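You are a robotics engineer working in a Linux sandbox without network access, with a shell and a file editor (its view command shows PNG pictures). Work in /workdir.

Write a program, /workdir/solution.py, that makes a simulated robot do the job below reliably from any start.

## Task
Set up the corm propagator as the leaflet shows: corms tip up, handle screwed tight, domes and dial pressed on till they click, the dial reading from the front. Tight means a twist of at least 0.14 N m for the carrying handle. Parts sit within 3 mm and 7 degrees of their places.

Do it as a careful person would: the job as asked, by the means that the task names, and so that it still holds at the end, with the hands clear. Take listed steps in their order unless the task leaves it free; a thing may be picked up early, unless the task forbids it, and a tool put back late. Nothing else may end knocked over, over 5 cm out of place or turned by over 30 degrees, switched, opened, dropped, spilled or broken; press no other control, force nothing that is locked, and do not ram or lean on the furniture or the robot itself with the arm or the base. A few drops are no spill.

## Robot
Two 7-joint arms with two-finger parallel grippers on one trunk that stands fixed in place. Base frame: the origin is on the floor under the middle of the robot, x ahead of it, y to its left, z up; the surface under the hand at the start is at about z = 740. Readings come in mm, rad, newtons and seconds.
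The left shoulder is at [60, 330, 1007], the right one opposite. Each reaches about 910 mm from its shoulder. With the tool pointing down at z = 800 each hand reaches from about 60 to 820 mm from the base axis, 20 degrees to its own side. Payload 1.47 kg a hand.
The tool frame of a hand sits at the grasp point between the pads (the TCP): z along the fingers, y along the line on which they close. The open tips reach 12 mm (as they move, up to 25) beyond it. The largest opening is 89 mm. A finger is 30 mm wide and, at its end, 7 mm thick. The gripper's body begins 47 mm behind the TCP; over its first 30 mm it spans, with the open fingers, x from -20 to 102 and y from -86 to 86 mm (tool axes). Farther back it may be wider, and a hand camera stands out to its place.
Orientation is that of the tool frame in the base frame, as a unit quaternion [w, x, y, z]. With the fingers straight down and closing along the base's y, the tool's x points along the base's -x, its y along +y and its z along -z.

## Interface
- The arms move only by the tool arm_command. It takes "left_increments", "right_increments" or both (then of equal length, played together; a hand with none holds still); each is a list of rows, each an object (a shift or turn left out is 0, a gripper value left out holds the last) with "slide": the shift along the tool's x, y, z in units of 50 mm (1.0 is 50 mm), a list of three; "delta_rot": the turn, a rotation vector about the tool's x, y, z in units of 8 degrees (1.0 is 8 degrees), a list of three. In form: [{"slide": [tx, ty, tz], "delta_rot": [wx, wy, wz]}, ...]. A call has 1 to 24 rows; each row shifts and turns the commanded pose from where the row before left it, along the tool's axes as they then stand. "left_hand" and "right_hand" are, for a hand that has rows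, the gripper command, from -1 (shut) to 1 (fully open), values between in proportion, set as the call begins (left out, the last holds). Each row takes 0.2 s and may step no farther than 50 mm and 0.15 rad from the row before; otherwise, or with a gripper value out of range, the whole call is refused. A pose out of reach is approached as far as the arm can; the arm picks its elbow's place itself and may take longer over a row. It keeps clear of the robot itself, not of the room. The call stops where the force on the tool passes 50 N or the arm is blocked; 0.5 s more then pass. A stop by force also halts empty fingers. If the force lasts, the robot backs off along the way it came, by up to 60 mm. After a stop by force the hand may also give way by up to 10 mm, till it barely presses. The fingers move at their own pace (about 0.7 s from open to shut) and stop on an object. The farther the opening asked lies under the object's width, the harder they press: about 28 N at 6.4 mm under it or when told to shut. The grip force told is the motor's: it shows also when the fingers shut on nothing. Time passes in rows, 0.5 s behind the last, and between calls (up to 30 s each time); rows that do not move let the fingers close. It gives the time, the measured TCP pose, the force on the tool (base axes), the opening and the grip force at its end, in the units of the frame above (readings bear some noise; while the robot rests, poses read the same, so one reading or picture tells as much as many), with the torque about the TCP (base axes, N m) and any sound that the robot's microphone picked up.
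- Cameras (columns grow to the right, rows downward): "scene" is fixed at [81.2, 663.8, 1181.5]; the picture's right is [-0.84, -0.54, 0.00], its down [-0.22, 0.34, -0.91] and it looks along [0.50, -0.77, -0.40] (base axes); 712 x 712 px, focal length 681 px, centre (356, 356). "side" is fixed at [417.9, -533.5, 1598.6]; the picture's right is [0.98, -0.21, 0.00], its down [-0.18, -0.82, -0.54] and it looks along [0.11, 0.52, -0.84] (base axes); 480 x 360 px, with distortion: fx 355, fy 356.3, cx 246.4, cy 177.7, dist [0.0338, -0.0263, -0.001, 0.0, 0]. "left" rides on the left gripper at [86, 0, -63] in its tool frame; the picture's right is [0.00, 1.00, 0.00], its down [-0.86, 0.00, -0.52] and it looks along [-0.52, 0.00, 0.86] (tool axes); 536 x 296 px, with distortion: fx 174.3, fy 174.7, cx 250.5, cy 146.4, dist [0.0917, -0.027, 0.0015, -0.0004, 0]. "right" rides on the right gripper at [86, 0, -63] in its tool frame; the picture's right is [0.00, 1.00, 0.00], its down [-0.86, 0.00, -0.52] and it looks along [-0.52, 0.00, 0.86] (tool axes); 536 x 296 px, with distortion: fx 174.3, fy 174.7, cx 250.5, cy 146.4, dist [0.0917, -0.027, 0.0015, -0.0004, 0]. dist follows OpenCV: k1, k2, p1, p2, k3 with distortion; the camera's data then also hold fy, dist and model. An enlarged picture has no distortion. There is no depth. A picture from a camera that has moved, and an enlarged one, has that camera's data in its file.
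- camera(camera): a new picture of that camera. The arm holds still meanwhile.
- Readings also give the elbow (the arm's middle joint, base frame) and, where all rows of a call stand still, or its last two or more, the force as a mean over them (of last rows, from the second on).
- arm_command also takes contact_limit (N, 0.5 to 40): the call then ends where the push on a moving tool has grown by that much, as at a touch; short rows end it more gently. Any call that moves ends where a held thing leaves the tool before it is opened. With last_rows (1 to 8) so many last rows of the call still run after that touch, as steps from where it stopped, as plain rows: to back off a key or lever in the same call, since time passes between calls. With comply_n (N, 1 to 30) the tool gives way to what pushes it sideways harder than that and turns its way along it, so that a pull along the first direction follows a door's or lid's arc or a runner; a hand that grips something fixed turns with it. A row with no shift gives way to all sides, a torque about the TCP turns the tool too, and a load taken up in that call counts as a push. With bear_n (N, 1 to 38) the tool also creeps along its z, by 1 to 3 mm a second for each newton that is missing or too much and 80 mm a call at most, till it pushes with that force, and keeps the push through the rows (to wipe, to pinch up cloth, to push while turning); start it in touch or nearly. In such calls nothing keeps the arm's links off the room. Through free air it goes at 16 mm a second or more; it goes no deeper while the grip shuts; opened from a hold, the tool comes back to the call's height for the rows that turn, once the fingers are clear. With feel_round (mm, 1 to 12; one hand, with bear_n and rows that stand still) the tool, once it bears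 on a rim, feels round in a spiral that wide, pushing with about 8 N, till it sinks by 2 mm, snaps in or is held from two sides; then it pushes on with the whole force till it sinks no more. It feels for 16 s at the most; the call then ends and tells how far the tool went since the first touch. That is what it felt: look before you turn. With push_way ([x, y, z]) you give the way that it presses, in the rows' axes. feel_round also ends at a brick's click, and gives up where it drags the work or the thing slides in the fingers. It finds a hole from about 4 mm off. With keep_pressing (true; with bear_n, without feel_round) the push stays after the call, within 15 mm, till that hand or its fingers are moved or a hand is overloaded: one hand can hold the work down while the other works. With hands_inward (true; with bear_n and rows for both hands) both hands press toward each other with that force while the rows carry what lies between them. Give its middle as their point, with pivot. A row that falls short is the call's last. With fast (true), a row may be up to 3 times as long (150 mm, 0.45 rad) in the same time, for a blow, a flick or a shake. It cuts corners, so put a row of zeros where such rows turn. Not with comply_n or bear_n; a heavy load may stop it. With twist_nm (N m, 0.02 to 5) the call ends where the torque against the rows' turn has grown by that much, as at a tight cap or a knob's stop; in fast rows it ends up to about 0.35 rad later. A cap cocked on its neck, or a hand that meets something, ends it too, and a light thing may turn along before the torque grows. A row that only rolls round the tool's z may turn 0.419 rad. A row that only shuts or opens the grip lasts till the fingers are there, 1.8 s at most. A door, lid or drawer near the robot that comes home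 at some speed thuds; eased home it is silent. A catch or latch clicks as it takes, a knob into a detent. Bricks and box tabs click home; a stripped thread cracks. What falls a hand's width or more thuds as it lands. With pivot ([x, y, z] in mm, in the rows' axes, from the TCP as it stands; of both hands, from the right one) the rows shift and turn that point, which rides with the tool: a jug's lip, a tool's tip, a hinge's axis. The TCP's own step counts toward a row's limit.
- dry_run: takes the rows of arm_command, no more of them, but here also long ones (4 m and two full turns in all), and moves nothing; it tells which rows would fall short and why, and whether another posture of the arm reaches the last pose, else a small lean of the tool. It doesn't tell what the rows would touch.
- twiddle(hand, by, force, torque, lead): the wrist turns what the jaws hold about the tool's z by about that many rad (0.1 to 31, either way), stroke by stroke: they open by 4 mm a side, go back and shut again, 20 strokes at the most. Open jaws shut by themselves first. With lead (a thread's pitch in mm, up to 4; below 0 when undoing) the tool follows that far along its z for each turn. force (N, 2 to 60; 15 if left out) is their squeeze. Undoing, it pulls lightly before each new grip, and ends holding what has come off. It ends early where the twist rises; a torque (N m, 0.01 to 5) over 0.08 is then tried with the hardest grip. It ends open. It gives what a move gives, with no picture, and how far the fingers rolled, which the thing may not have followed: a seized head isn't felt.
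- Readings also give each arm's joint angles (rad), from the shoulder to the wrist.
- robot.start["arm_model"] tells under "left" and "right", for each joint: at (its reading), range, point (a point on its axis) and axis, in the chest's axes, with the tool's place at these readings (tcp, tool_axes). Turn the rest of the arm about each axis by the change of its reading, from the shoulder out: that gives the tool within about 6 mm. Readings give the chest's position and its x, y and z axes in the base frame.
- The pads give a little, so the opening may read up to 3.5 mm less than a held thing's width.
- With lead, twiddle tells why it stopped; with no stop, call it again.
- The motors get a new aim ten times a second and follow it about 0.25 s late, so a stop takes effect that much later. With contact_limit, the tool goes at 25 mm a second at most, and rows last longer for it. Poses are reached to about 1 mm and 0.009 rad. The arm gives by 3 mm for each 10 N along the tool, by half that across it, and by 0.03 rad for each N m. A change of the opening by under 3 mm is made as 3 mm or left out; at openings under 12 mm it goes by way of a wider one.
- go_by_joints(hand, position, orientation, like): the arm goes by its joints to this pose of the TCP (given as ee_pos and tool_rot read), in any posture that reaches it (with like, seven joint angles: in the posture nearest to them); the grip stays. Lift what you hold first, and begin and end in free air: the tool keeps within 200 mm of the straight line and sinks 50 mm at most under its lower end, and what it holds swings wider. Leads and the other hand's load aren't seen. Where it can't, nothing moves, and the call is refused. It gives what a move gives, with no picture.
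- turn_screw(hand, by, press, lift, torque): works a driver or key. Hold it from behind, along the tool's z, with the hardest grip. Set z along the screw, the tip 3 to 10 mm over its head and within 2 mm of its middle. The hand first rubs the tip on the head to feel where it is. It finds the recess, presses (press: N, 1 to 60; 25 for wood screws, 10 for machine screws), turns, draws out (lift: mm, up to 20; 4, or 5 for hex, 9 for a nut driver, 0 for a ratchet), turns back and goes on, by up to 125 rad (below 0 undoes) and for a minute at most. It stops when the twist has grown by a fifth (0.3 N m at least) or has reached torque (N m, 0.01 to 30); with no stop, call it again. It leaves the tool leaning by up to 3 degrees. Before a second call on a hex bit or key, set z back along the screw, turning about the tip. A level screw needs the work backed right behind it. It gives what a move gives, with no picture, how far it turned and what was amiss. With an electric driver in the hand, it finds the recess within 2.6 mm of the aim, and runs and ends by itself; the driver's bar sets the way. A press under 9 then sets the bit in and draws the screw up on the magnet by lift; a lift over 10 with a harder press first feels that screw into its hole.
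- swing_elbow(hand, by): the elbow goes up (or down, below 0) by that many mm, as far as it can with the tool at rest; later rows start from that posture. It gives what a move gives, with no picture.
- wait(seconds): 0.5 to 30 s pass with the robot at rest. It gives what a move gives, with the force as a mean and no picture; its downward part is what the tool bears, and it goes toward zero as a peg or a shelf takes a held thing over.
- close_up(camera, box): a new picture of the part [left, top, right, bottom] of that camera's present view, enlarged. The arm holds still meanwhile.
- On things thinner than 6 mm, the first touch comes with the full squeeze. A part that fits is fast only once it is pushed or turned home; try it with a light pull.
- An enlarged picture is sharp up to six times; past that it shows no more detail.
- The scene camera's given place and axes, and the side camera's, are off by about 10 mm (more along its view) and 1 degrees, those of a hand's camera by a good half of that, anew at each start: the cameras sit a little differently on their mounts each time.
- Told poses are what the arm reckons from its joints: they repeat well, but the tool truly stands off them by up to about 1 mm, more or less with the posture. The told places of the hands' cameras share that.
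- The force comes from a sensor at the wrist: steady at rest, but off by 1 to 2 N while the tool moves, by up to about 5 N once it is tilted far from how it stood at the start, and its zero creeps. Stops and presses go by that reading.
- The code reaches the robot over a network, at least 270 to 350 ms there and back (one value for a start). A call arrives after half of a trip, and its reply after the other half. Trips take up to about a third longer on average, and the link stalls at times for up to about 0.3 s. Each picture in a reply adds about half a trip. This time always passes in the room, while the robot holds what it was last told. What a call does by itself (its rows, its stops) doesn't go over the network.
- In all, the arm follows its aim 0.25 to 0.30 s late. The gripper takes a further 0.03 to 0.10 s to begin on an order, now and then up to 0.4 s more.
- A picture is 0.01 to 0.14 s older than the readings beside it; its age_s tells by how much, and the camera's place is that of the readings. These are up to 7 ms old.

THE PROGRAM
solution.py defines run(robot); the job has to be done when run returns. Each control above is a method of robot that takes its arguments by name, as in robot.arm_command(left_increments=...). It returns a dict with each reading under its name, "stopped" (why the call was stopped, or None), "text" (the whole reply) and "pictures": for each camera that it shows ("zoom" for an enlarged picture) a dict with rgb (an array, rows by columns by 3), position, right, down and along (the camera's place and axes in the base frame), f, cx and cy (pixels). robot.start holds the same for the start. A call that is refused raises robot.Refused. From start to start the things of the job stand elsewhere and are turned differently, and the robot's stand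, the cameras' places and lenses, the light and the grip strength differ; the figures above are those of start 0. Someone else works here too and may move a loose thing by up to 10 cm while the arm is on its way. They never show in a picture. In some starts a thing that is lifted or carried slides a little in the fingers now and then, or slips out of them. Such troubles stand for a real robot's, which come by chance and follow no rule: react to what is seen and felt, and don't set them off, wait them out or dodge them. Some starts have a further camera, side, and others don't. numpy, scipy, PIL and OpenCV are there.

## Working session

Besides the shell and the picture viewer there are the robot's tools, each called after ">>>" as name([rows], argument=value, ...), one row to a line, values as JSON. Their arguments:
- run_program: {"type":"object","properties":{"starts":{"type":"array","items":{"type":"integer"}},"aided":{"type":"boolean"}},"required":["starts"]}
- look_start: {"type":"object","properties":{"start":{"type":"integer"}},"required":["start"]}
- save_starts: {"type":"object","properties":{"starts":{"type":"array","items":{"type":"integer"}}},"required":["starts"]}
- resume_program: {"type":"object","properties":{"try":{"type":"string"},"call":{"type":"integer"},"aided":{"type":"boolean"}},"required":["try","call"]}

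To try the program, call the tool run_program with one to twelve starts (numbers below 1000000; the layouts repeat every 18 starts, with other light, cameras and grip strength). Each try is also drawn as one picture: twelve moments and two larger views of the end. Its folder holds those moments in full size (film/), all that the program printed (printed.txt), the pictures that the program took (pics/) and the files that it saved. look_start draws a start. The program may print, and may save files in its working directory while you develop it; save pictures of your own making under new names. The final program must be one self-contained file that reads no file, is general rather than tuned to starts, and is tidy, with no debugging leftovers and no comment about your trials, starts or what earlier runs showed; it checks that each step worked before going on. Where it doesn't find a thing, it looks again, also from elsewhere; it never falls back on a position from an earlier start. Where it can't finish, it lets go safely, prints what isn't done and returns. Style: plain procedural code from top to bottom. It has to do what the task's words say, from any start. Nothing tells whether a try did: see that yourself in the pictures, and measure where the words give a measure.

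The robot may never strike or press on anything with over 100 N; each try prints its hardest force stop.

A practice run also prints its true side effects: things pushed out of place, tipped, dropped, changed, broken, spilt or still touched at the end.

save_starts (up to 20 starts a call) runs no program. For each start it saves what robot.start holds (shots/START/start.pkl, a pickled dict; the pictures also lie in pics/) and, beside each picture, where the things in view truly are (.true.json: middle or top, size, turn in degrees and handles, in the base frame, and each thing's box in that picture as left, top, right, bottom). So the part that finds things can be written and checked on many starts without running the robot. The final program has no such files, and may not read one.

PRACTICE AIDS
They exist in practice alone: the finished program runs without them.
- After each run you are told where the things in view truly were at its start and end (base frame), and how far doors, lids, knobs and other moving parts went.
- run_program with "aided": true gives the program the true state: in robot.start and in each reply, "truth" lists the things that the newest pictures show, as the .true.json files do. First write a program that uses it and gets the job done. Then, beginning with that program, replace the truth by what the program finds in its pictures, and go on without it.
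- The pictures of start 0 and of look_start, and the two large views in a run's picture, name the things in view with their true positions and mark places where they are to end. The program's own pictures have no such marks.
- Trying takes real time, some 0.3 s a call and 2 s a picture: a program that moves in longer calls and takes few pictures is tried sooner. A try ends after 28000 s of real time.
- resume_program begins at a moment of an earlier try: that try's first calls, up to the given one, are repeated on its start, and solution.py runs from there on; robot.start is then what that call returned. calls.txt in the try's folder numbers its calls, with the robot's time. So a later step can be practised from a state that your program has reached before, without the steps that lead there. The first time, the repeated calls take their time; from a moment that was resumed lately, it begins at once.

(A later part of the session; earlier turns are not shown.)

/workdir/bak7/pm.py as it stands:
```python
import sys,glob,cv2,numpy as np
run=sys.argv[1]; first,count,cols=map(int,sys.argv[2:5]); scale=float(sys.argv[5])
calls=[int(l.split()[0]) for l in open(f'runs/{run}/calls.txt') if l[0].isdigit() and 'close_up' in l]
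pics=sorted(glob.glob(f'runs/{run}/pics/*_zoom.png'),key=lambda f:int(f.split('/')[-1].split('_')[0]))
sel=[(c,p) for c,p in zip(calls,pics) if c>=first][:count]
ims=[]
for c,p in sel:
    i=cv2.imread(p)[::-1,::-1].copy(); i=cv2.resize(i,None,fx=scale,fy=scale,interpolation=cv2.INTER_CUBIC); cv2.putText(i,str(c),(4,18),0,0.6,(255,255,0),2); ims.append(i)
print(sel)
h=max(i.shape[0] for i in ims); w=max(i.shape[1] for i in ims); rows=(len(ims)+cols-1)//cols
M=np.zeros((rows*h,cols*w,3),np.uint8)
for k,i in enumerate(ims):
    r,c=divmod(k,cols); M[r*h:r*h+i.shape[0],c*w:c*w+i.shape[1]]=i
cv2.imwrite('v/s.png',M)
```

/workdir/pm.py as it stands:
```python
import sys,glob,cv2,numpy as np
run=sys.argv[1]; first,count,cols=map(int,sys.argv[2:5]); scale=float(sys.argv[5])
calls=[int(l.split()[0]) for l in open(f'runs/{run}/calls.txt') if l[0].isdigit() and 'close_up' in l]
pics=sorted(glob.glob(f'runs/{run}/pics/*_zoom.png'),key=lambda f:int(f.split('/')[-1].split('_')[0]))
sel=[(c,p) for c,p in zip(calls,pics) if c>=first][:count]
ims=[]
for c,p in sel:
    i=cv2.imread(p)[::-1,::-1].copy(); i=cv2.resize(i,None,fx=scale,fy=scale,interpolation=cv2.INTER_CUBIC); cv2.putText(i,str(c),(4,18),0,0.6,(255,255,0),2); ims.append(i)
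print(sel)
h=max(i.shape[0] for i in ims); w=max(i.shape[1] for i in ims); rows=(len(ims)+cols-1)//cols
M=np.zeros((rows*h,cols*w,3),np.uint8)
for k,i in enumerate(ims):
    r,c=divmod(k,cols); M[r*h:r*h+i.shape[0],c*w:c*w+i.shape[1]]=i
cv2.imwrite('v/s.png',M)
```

```bash
cd /workdir && awk '$1>=520' runs/057_start92/calls.txt | cut -c1-120 | awk '{printf "%s:%s:%s  ", $1,$2,$4} END{print ""}'; ls runs/057_start92/pics | tail -80 | grep png | tr '\n' ' '; grep -n -i "label" solution.py | cut -c1-170
```

```text
520:1132.8:arm_command  521:1134.5:arm_command  522:1134.9:close_up  523:1138.0:go_by_joints  524:1139.5:arm_command  525:1142.0:arm_command  526:1142.3:close_up  527:1145.7:arm_command  528:1147.3:arm_command  529:1148.7:arm_command  530:1151.7:arm_command  531:1153.4:arm_command  532:1155.1:arm_command  533:1157.2:arm_command  534:1159.1:arm_command  535:1162.6:arm_command  536:1164.5:arm_command  537:1164.9:close_up  538:1166.2:close_up  539:1168.4:arm_command  540:1170.1:arm_command  541:1171.6:arm_command  542:1173.1:arm_command  543:1174.6:arm_command  544:1179.0:arm_command  545:1180.5:arm_command  546:1182.3:arm_command  547:1184.3:arm_command  548:1184.7:close_up  549:1187.9:arm_command  550:1190.4:go_by_joints  551:1191.9:arm_command  552:1192.3:close_up  553:1195.6:go_by_joints  554:1197.1:arm_command  555:1199.6:arm_command  556:1200.1:close_up  557:1203.4:arm_command  558:1204.9:arm_command  559:1206.3:arm_command  560:1207.9:arm_command  561:1210.7:arm_command  562:1212.4:arm_command  563:1214.1:arm_command  564:1216.1:arm_command  565:1218.3:arm_command  566:1224.0:arm_command  567:1228.3:arm_command  568:1231.6:arm_command  569:1232.0:close_up  570:1233.5:close_up  571:1235.6:arm_command  572:1237.3:arm_command  573:1238.8:arm_command  574:1240.3:arm_command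  575:1245.1:arm_command  576:1246.6:arm_command  577:1248.3:arm_command  578:1250.3:arm_command  579:1250.7:close_up  580:1253.8:arm_command  581:1257.0:go_by_joints  582:1258.6:arm_command  583:1259.0:close_up  584:1261.0:arm_command  585:1264.4:arm_command  586:1268.3:go_by_joints  587:1270.0:arm_command  588:1273.2:arm_command  589:1273.7:close_up  590:1277.0:arm_command  591:1278.5:arm_command  592:1280.1:arm_command  593:1281.6:arm_command  594:1284.6:arm_command  595:1286.3:arm_command  596:1288.0:arm_command  597:1290.1:arm_command  598:1291.5:arm_command  599:1293.2:arm_command  600:1295.3:arm_command  601:1297.4:arm_command  602:1300.6:go_by_joints  603:1302.1:arm_command  604:1305.4:arm_command  605:1307.1:arm_command  606:1307.5:close_up  607:1310.4:arm_command  608:1312.1:arm_command  609:1312.4:close_up  610:1314.9:arm_command  611:1316.4:arm_command  612:1316.8:close_up  613:1318.6:arm_command  614:1321.5:go_by_joints  615:1323.0:arm_command  616:1324.7:arm_command  617:1325.1:close_up  618:1343.0:arm_command  619:1346.0:go_by_joints  620:1347.5:arm_command  621:1349.0:arm_command  622:1349.3:close_up  623:1351.8:arm_command  624:1353.2:arm_command  625:1353.7:close_up  626:1355.6:arm_command  627:1358.8:go_by_joints  628:1360.2:arm_command  629:1361.9:arm_command  630:1362.3:close_up  631:1368.1:arm_command  632:1370.4:go_by_joints  633:1371.9:arm_command  634:1374.6:arm_command  635:1376.1:arm_command  636:1379.5:arm_command  637:1381.5:arm_command  638:1383.2:arm_command  639:1385.3:arm_command  640:1387.8:arm_command  641:1391.3:arm_command  642:1395.0:arm_command  643:1397.1:arm_command  644:1399.8:go_by_joints  645:1402.1:arm_command  646:1402.4:close_up  647:1405.1:arm_command  648:1406.6:arm_command  649:1407.0:close_up  650:1410.0:go_by_joints  651:1411.5:arm_command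  652:1411.8:close_up  653:1419.1:go_by_joints  654:1420.6:arm_command  655:1421.0:close_up  656:1423.7:arm_command  657:1425.2:arm_command  658:1425.6:close_up  659:1428.6:go_by_joints  660:1430.1:arm_command  661:1430.6:close_up  662:1438.0:go_by_joints  663:1439.6:arm_command  664:1440.0:close_up  665:1442.7:arm_command  666:1444.2:arm_command  667:1444.6:close_up  668:1447.7:go_by_joints  669:1449.1:arm_command  670:1449.6:close_up  671:1456.7:go_by_joints  672:1458.2:arm_command  673:1460.2:arm_command  674:1461.7:arm_command  675:1463.2:arm_command  676:1464.8:arm_command  677:1468.3:arm_command  678:1470.2:arm_command  679:1471.9:arm_command  680:1474.4:arm_command  681:1476.5:arm_command  682:1480.2:arm_command  683:1482.3:arm_command  684:1485.0:arm_command  685:1488.9:arm_command  686:1496.2:arm_command  687:1496.6:close_up  688:1498.2:close_up  689:1500.4:arm_command  690:1502.0:arm_command  691:1503.5:arm_command  692:1508.1:arm_command  693:1509.6:arm_command  694:1511.4:arm_command  695:1513.5:arm_command  696:1513.8:close_up  697:1516.7:arm_command  698:1519.7:go_by_joints  699:1521.2:arm_command  700:1523.0:go_by_joints  701:1524.5:arm_command  702:1526.0:arm_command  703:1526.4:close_up  704:1530.6:go_by_joints  705:1532.8:arm_command  
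522_zoom.png 523_zoom.png 535_zoom.png 539_zoom.png 545_zoom.png 558_zoom.png 559_zoom.png 569_zoom.png 575_zoom.png 579_zoom.png 591_zoom.png 592_zoom.png 602_zoom.png 606_zoom.png 610_zoom.png 624_zoom.png 625_zoom.png 634_zoom.png 638_zoom.png 644_zoom.png 662_zoom.png 665_zoom.png 668_zoom.png 673_zoom.png 678_zoom.png 681_zoom.png 687_zoom.png 703_zoom.png 706_zoom.png 709_zoom.png 712_zoom.png 715_zoom.png 718_zoom.png 722_zoom.png 725_zoom.png 728_zoom.png 745_zoom.png 746_zoom.png 755_zoom.png 762_zoom.png 1:"""Sets up the corm propagator: handle, dial, cups, corms, domes and labels, in the leaflet's order.
124:    elif kind == "label":
204:    elif kind == "label":
247:    "black label": HOLDER + [("dark", True, PLAQUE)],
248:    "white label": HOLDER + [("pale", True, PLAQUE)],
254:    "black label": [("black", True, TAB), ("lettered", True, TEXT)],
255:    "white label": [("pale", True, TAB + PLAQUE), ("lettered", True, TEXT)],
264:    "label": [(x, 0, 50, 3) for x in range(-14, 15, 7)] + [(-5, 0, 16, 9), (5, 0, 16, 9)],
274:          for kind, stand in (("corm", "collar"), ("label", "block"), ("handle", "peg"))}
277:         "dome": (42, 14.1, 28), "label": (34, 2.9, 16), "slot": (3, 11.2, 26)}
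281:              "corm": ((-4.5,), 3, 7), "dome": ((24,), 6, 12), "label": ((7, 0), 0, 3)}
540:        eye = (0, 300, 0) if kind == "label" else (300 * np.sin(angle), 0, 300 * np.cos(angle))
550:    if kind != "label":
561:    return score * (0.3 + 0.7 * ramp(np.abs(eye[:, 1]), 0.1, 0.4) if kind == "label" else 1)
572:    if part["kind"] == "label":
594:    for _ in range(8 if kind in ("label", "handle") else 4):
653:    found, spread = [], (3, 3, 3, 8, 8, 8 * (kind == "label"))
979:            yaws = yaw_of(goal["R"]) + np.arange(0, 360, 180 if kind == "label" else 10)
985:                own = yaw_of(part["R"]) + np.arange(0, 360, 180 if kind == "label" else 10)
987:                turned = {"dial": 99, "label": 6}.get(kind, 0) * (1 - np.eye(len(own), len(yaws)))
997:       "purple tray": {"dial": 1, "handle": 1, "dome": 4, "white label": 2, "black label": 2}}
999:LEAST_SCORE = {"cup": 0.45, "dial": 0.55, "handle": 0.4, "dome": 0.48, "corm": 0.27, "label": 0.2}
1098:        turns = [turn(a - 90) for a in ((-20, 0, 20) if "label" in name else (0,))]
1104:        part = fit(part, [view], (4, 4, 0, 0, 0, 10 * (part["kind"] == "label")), (3, 2, 1.5))
1159:    """TCP and yaw for holding the base by a label slot; pose is the plate's middle and its yaw."""
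1165:    """Slides the base along the way, as far as one grip on an empty label slot will do."""
1167:    empty = [slot for slot in SLOTS if not is_seated("label", slot)]
1222:MOUTHS = {"handle": (12, 8.5), "dial": (6, 3.5), "cup": (11, 5.5), "corm": (9, 6), "dome": (6, 3.5), "label": (16, 8)}
1242:    return {"dial": wrap(angle), "label": wrap(2 * angle) / 2}.get(part["kind"], 0)
1247:    view, flat = look(hand, extent(part, 35)), part["kind"] == "label"
1288:    most = {"label": 1.2, "handle": 2.0}.get(arm["held"]["kind"], 1.5)
1313:    if kind == "label":
1491:    """Looks whether a part sits as it should. A label has some play in its slot."""
1492:    goal, flat = placed(STATE["base"], seat), seat["kind"] == "label"
1535:    spread = (3, 3, 3, 4, 4, 4 * (guess["kind"] == "label"))
1543:    least = 0.05 if part["kind"] == "label" and part["match"] > 0.72 else 0.09
1589:    guide = part["R"][:, 1] if kind == "label" and axis[2] > 0.65 else axis
1602:        if along[1] > 0.8 and along[0] < 0.1 if kind == "label" else along[2] < 0.2:
1603:            held = squared(tips + 4, 0 if kind == "label" else spin)
1616:        if (along.max() if kind == "label" else max(along[2], 1 - along[2] ** 2)) < 0.96:
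1622:                    skew = 0.5 * np.sqrt(1 - along.max() ** 2) * (kind == "label") + along[2] * (1.1 - along[2])
1652:                turns = {"dial": [-grip["spin"]], "label": [0, 180]}.get(kind, range(0, 360, 10))
1728:             + [("black label" if SLOTS[i][0] < 0 else "white label", SLOTS[i]) for i in from_right])
1785:        if seat["kind"] in ("cup", "corm", "label") and is_sunk(part, seat):
```

```bash
cd /workdir && python3 pm.py 057_start92 579 12 4 0.6
```

```text
[(579, 'runs/057_start92/pics/634_zoom.png'), (583, 'runs/057_start92/pics/638_zoom.png'), (589, 'runs/057_start92/pics/644_zoom.png'), (606, 'runs/057_start92/pics/662_zoom.png'), (609, 'runs/057_start92/pics/665_zoom.png'), (612, 'runs/057_start92/pics/668_zoom.png'), (617, 'runs/057_start92/pics/673_zoom.png'), (622, 'runs/057_start92/pics/678_zoom.png'), (625, 'runs/057_start92/pics/681_zoom.png'), (630, 'runs/057_start92/pics/687_zoom.png'), (646, 'runs/057_start92/pics/703_zoom.png'), (649, 'runs/057_start92/pics/706_zoom.png')]
```

View /workdir/v/s.png

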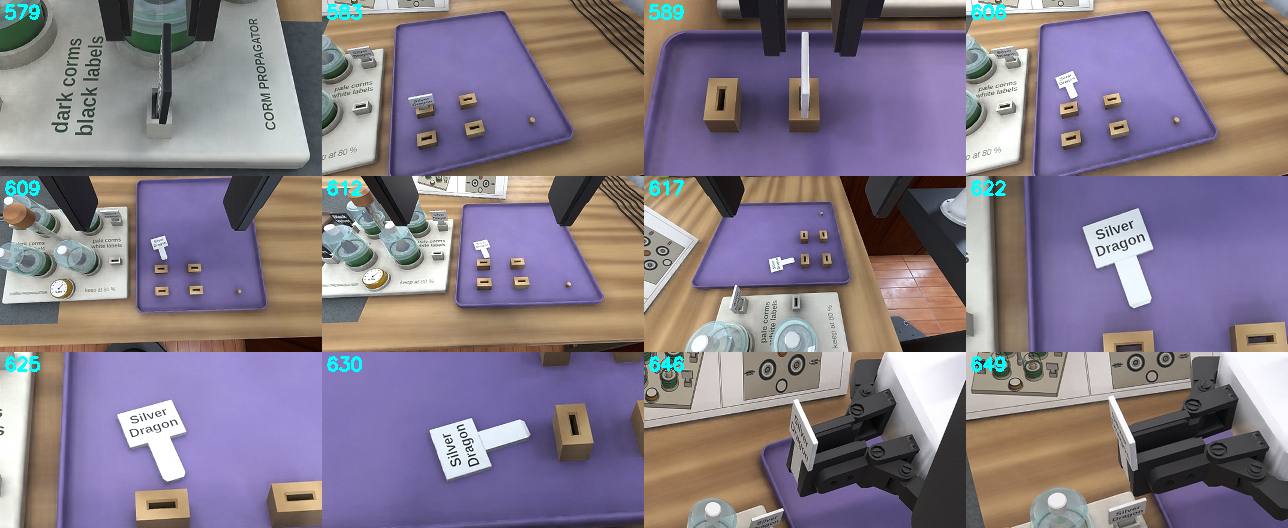

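```bash
cd /workdir && python3 pm.py 057_start92 652 12 3 0.8
```

```text
[(652, 'runs/057_start92/pics/709_zoom.png'), (655, 'runs/057_start92/pics/712_zoom.png'), (658, 'runs/057_start92/pics/715_zoom.png'), (661, 'runs/057_start92/pics/718_zoom.png'), (664, 'runs/057_start92/pics/722_zoom.png'), (667, 'runs/057_start92/pics/725_zoom.png'), (670, 'runs/057_start92/pics/728_zoom.png'), (687, 'runs/057_start92/pics/745_zoom.png'), (688, 'runs/057_start92/pics/746_zoom.png'), (696, 'runs/057_start92/pics/755_zoom.png'), (703, 'runs/057_start92/pics/762_zoom.png')]
```

View /workdir/v/s.png

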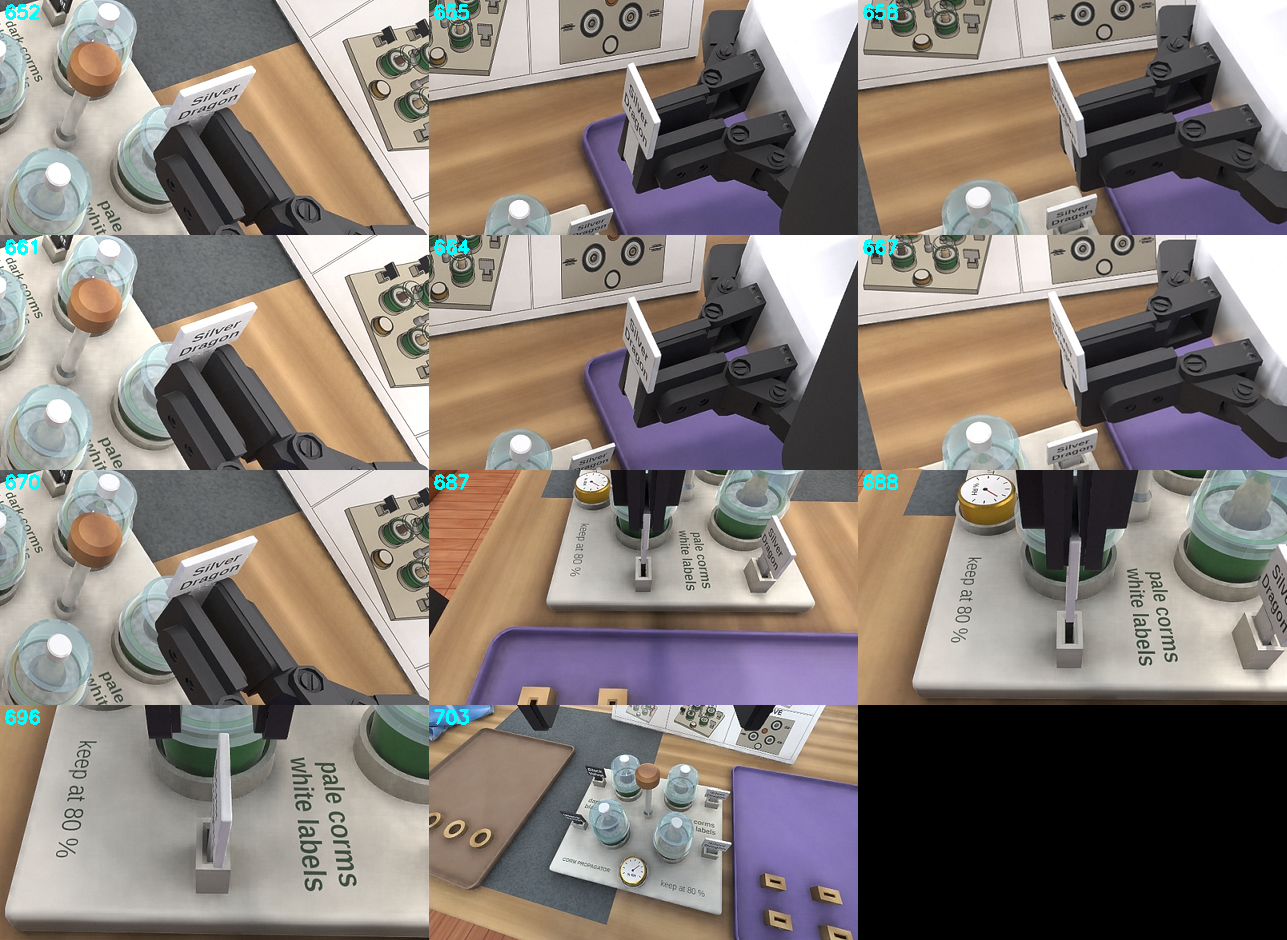

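```bash
cd /workdir && cat > lastpics.py <<'E'
import sys,glob,cv2,numpy as np
runs=sorted(glob.glob(f'runs/{sys.argv[1]}_start*'),key=lambda r:int(r.split('start')[-1]))
a,b=int(sys.argv[2]),int(sys.argv[3])
ims=[]
for r in runs[a:b]:
    p=sorted(glob.glob(r+'/pics/*_zoom.png'),key=lambda f:int(f.split('/')[-1].split('_')[0]))[-1]
    i=cv2.imread(p)[::-1,::-1].copy(); h,w=i.shape[:2]
    i=cv2.resize(i[:, w//6:w-w//6],None,fx=1.5,fy=1.5,interpolation=cv2.INTER_CUBIC)
    cv2.putText(i,r.split('start')[-1],(4,22),0,0.8,(255,255,0),2); ims.append(i)
h=max(i.shape[0] for i in ims); w=max(i.shape[1] for i in ims); cols=3; rows=(len(ims)+cols-1)//cols
M=np.zeros((rows*h,cols*w,3),np.uint8)
for k,i in enumerate(ims):
    r,c=divmod(k,cols); M[r*h:r*h+i.shape[0],c*w:c*w+i.shape[1]]=i
cv2.imwrite(sys.argv[4],M)
E
python3 lastpics.py 057 0 6 v/l1.png; python3 lastpics.py 057 6 12 v/l2.png
for r in runs/057_start*; do echo $r $(grep -c close_up $r/calls.txt) $(grep -c twiddle $r/calls.txt) $(awk 'NR>1 && $2-p>12 {printf "%s(%s,%.0fs) ", $1,$4,$2-p} {p=$2}' $r/calls.txt); done
```

```text
runs/057_start100 107 2 86(twiddle,48s) 87(twiddle,45s)
runs/057_start101 107 2 84(twiddle,48s) 85(twiddle,45s)
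runs/057_start90 107 2 86(twiddle,48s) 87(twiddle,44s)
runs/057_start91 105 2 87(twiddle,49s) 88(twiddle,45s)
runs/057_start92 123 2 89(twiddle,48s) 90(twiddle,44s) 618(arm_command,18s)
runs/057_start93 107 2 87(twiddle,48s) 88(twiddle,45s)
runs/057_start94 107 2 99(twiddle,49s) 100(twiddle,46s)
runs/057_start95 105 2 82(twiddle,49s) 83(twiddle,45s)
runs/057_start96 107 2 87(twiddle,50s) 88(twiddle,46s)
runs/057_start97 107 2 85(twiddle,49s) 86(twiddle,46s)
runs/057_start98 109 2 108(twiddle,51s) 109(twiddle,45s)
runs/057_start99 107 2 85(twiddle,49s) 86(twiddle,45s)
```

View /workdir/v/l1.png

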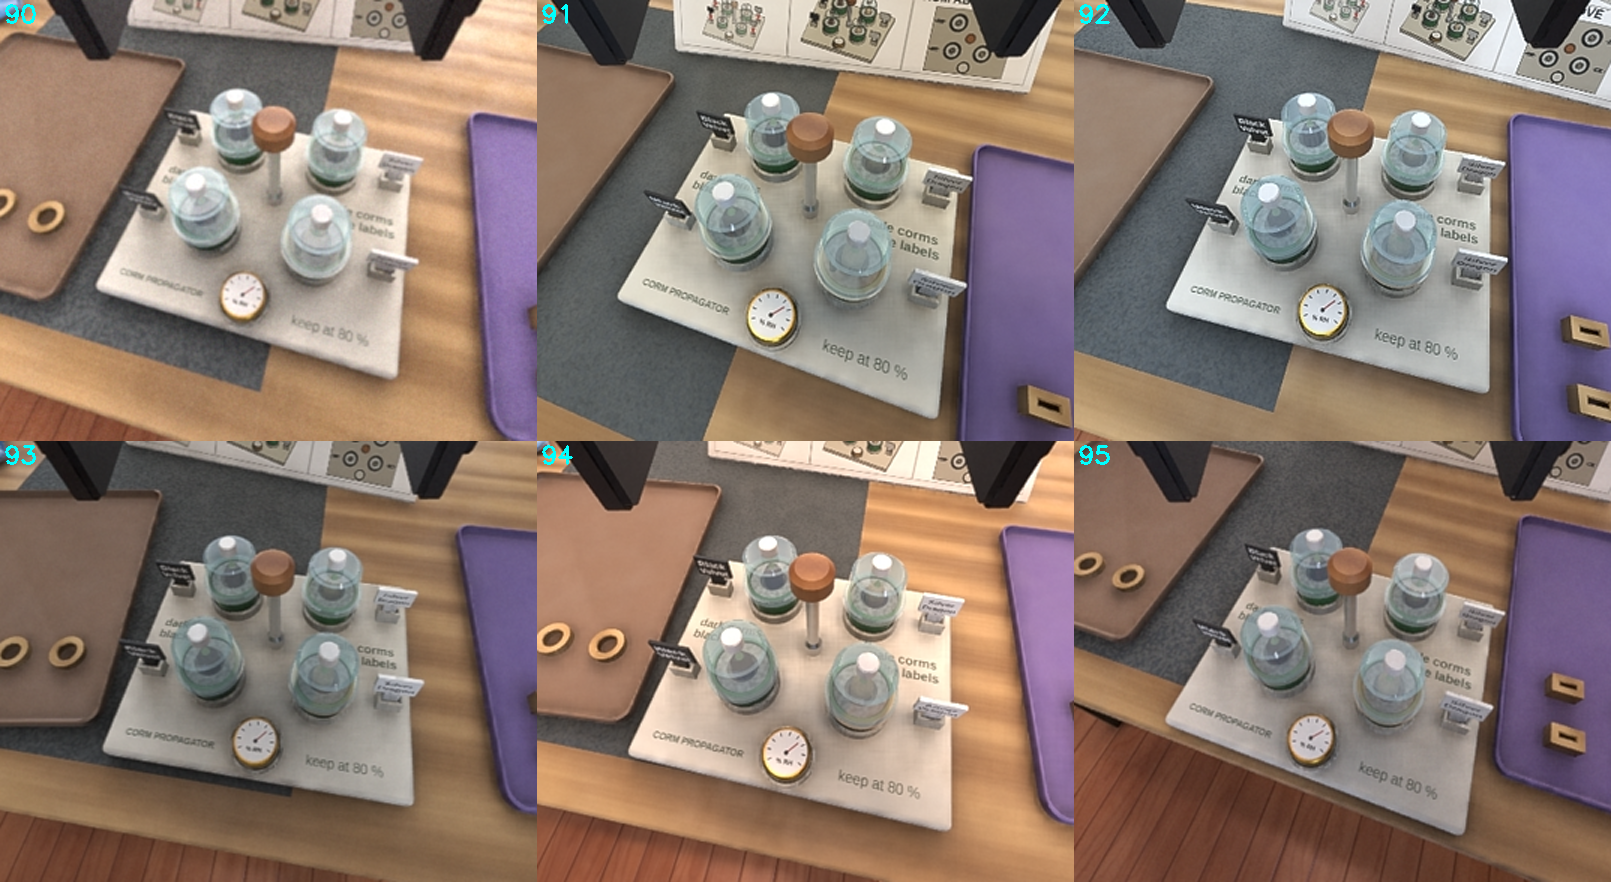

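View /workdir/v/l2.png

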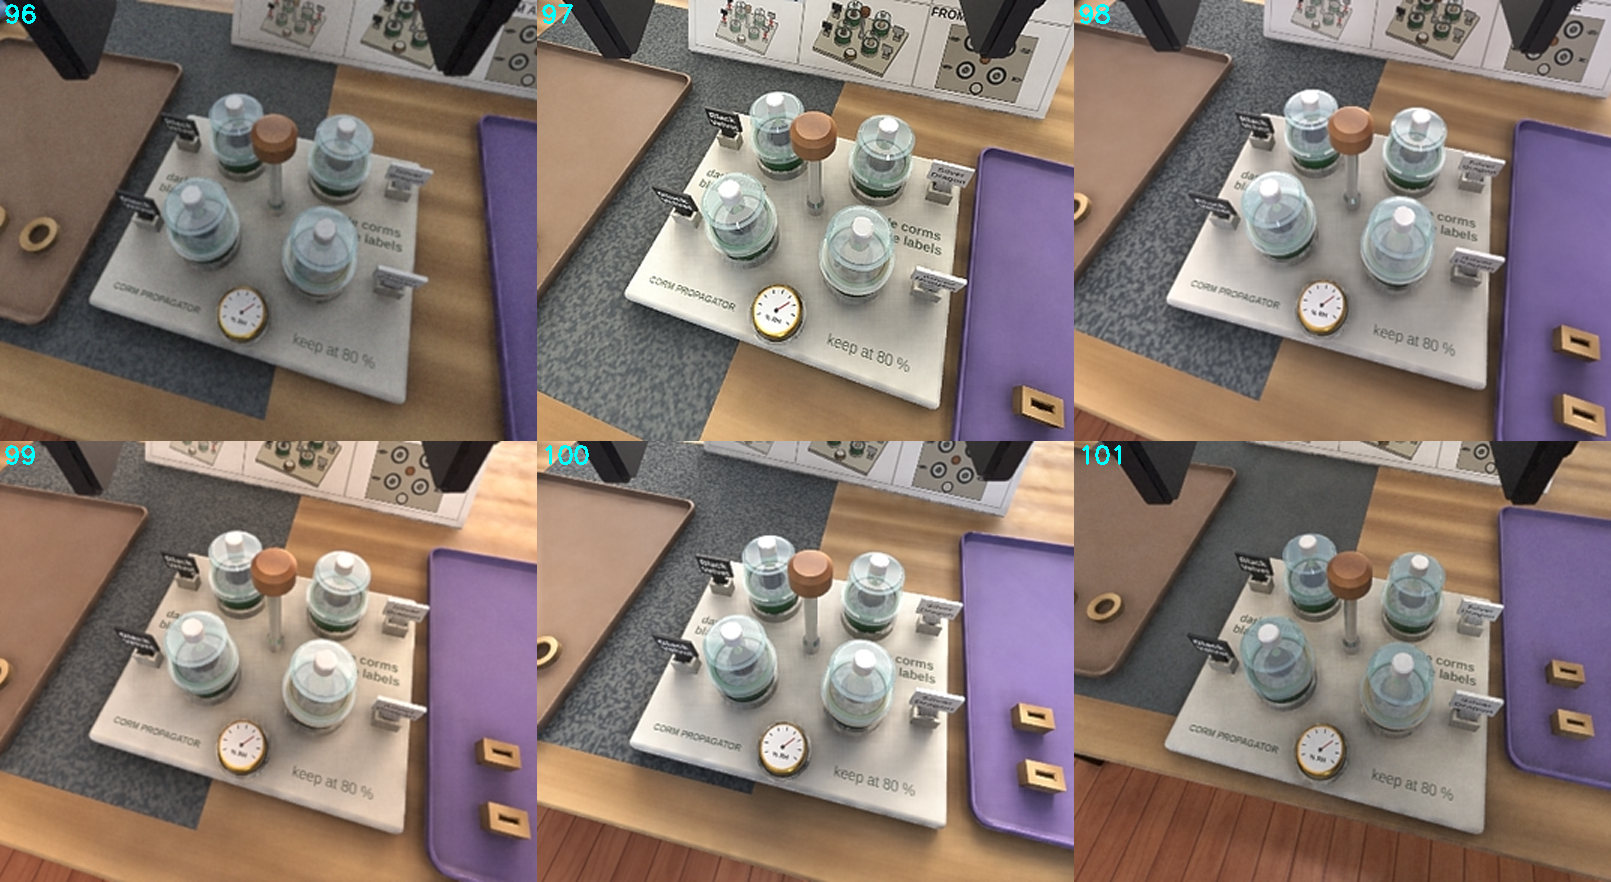

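```bash
cd /workdir && cp solution.py final_057.py
```

```text
(no output)
```

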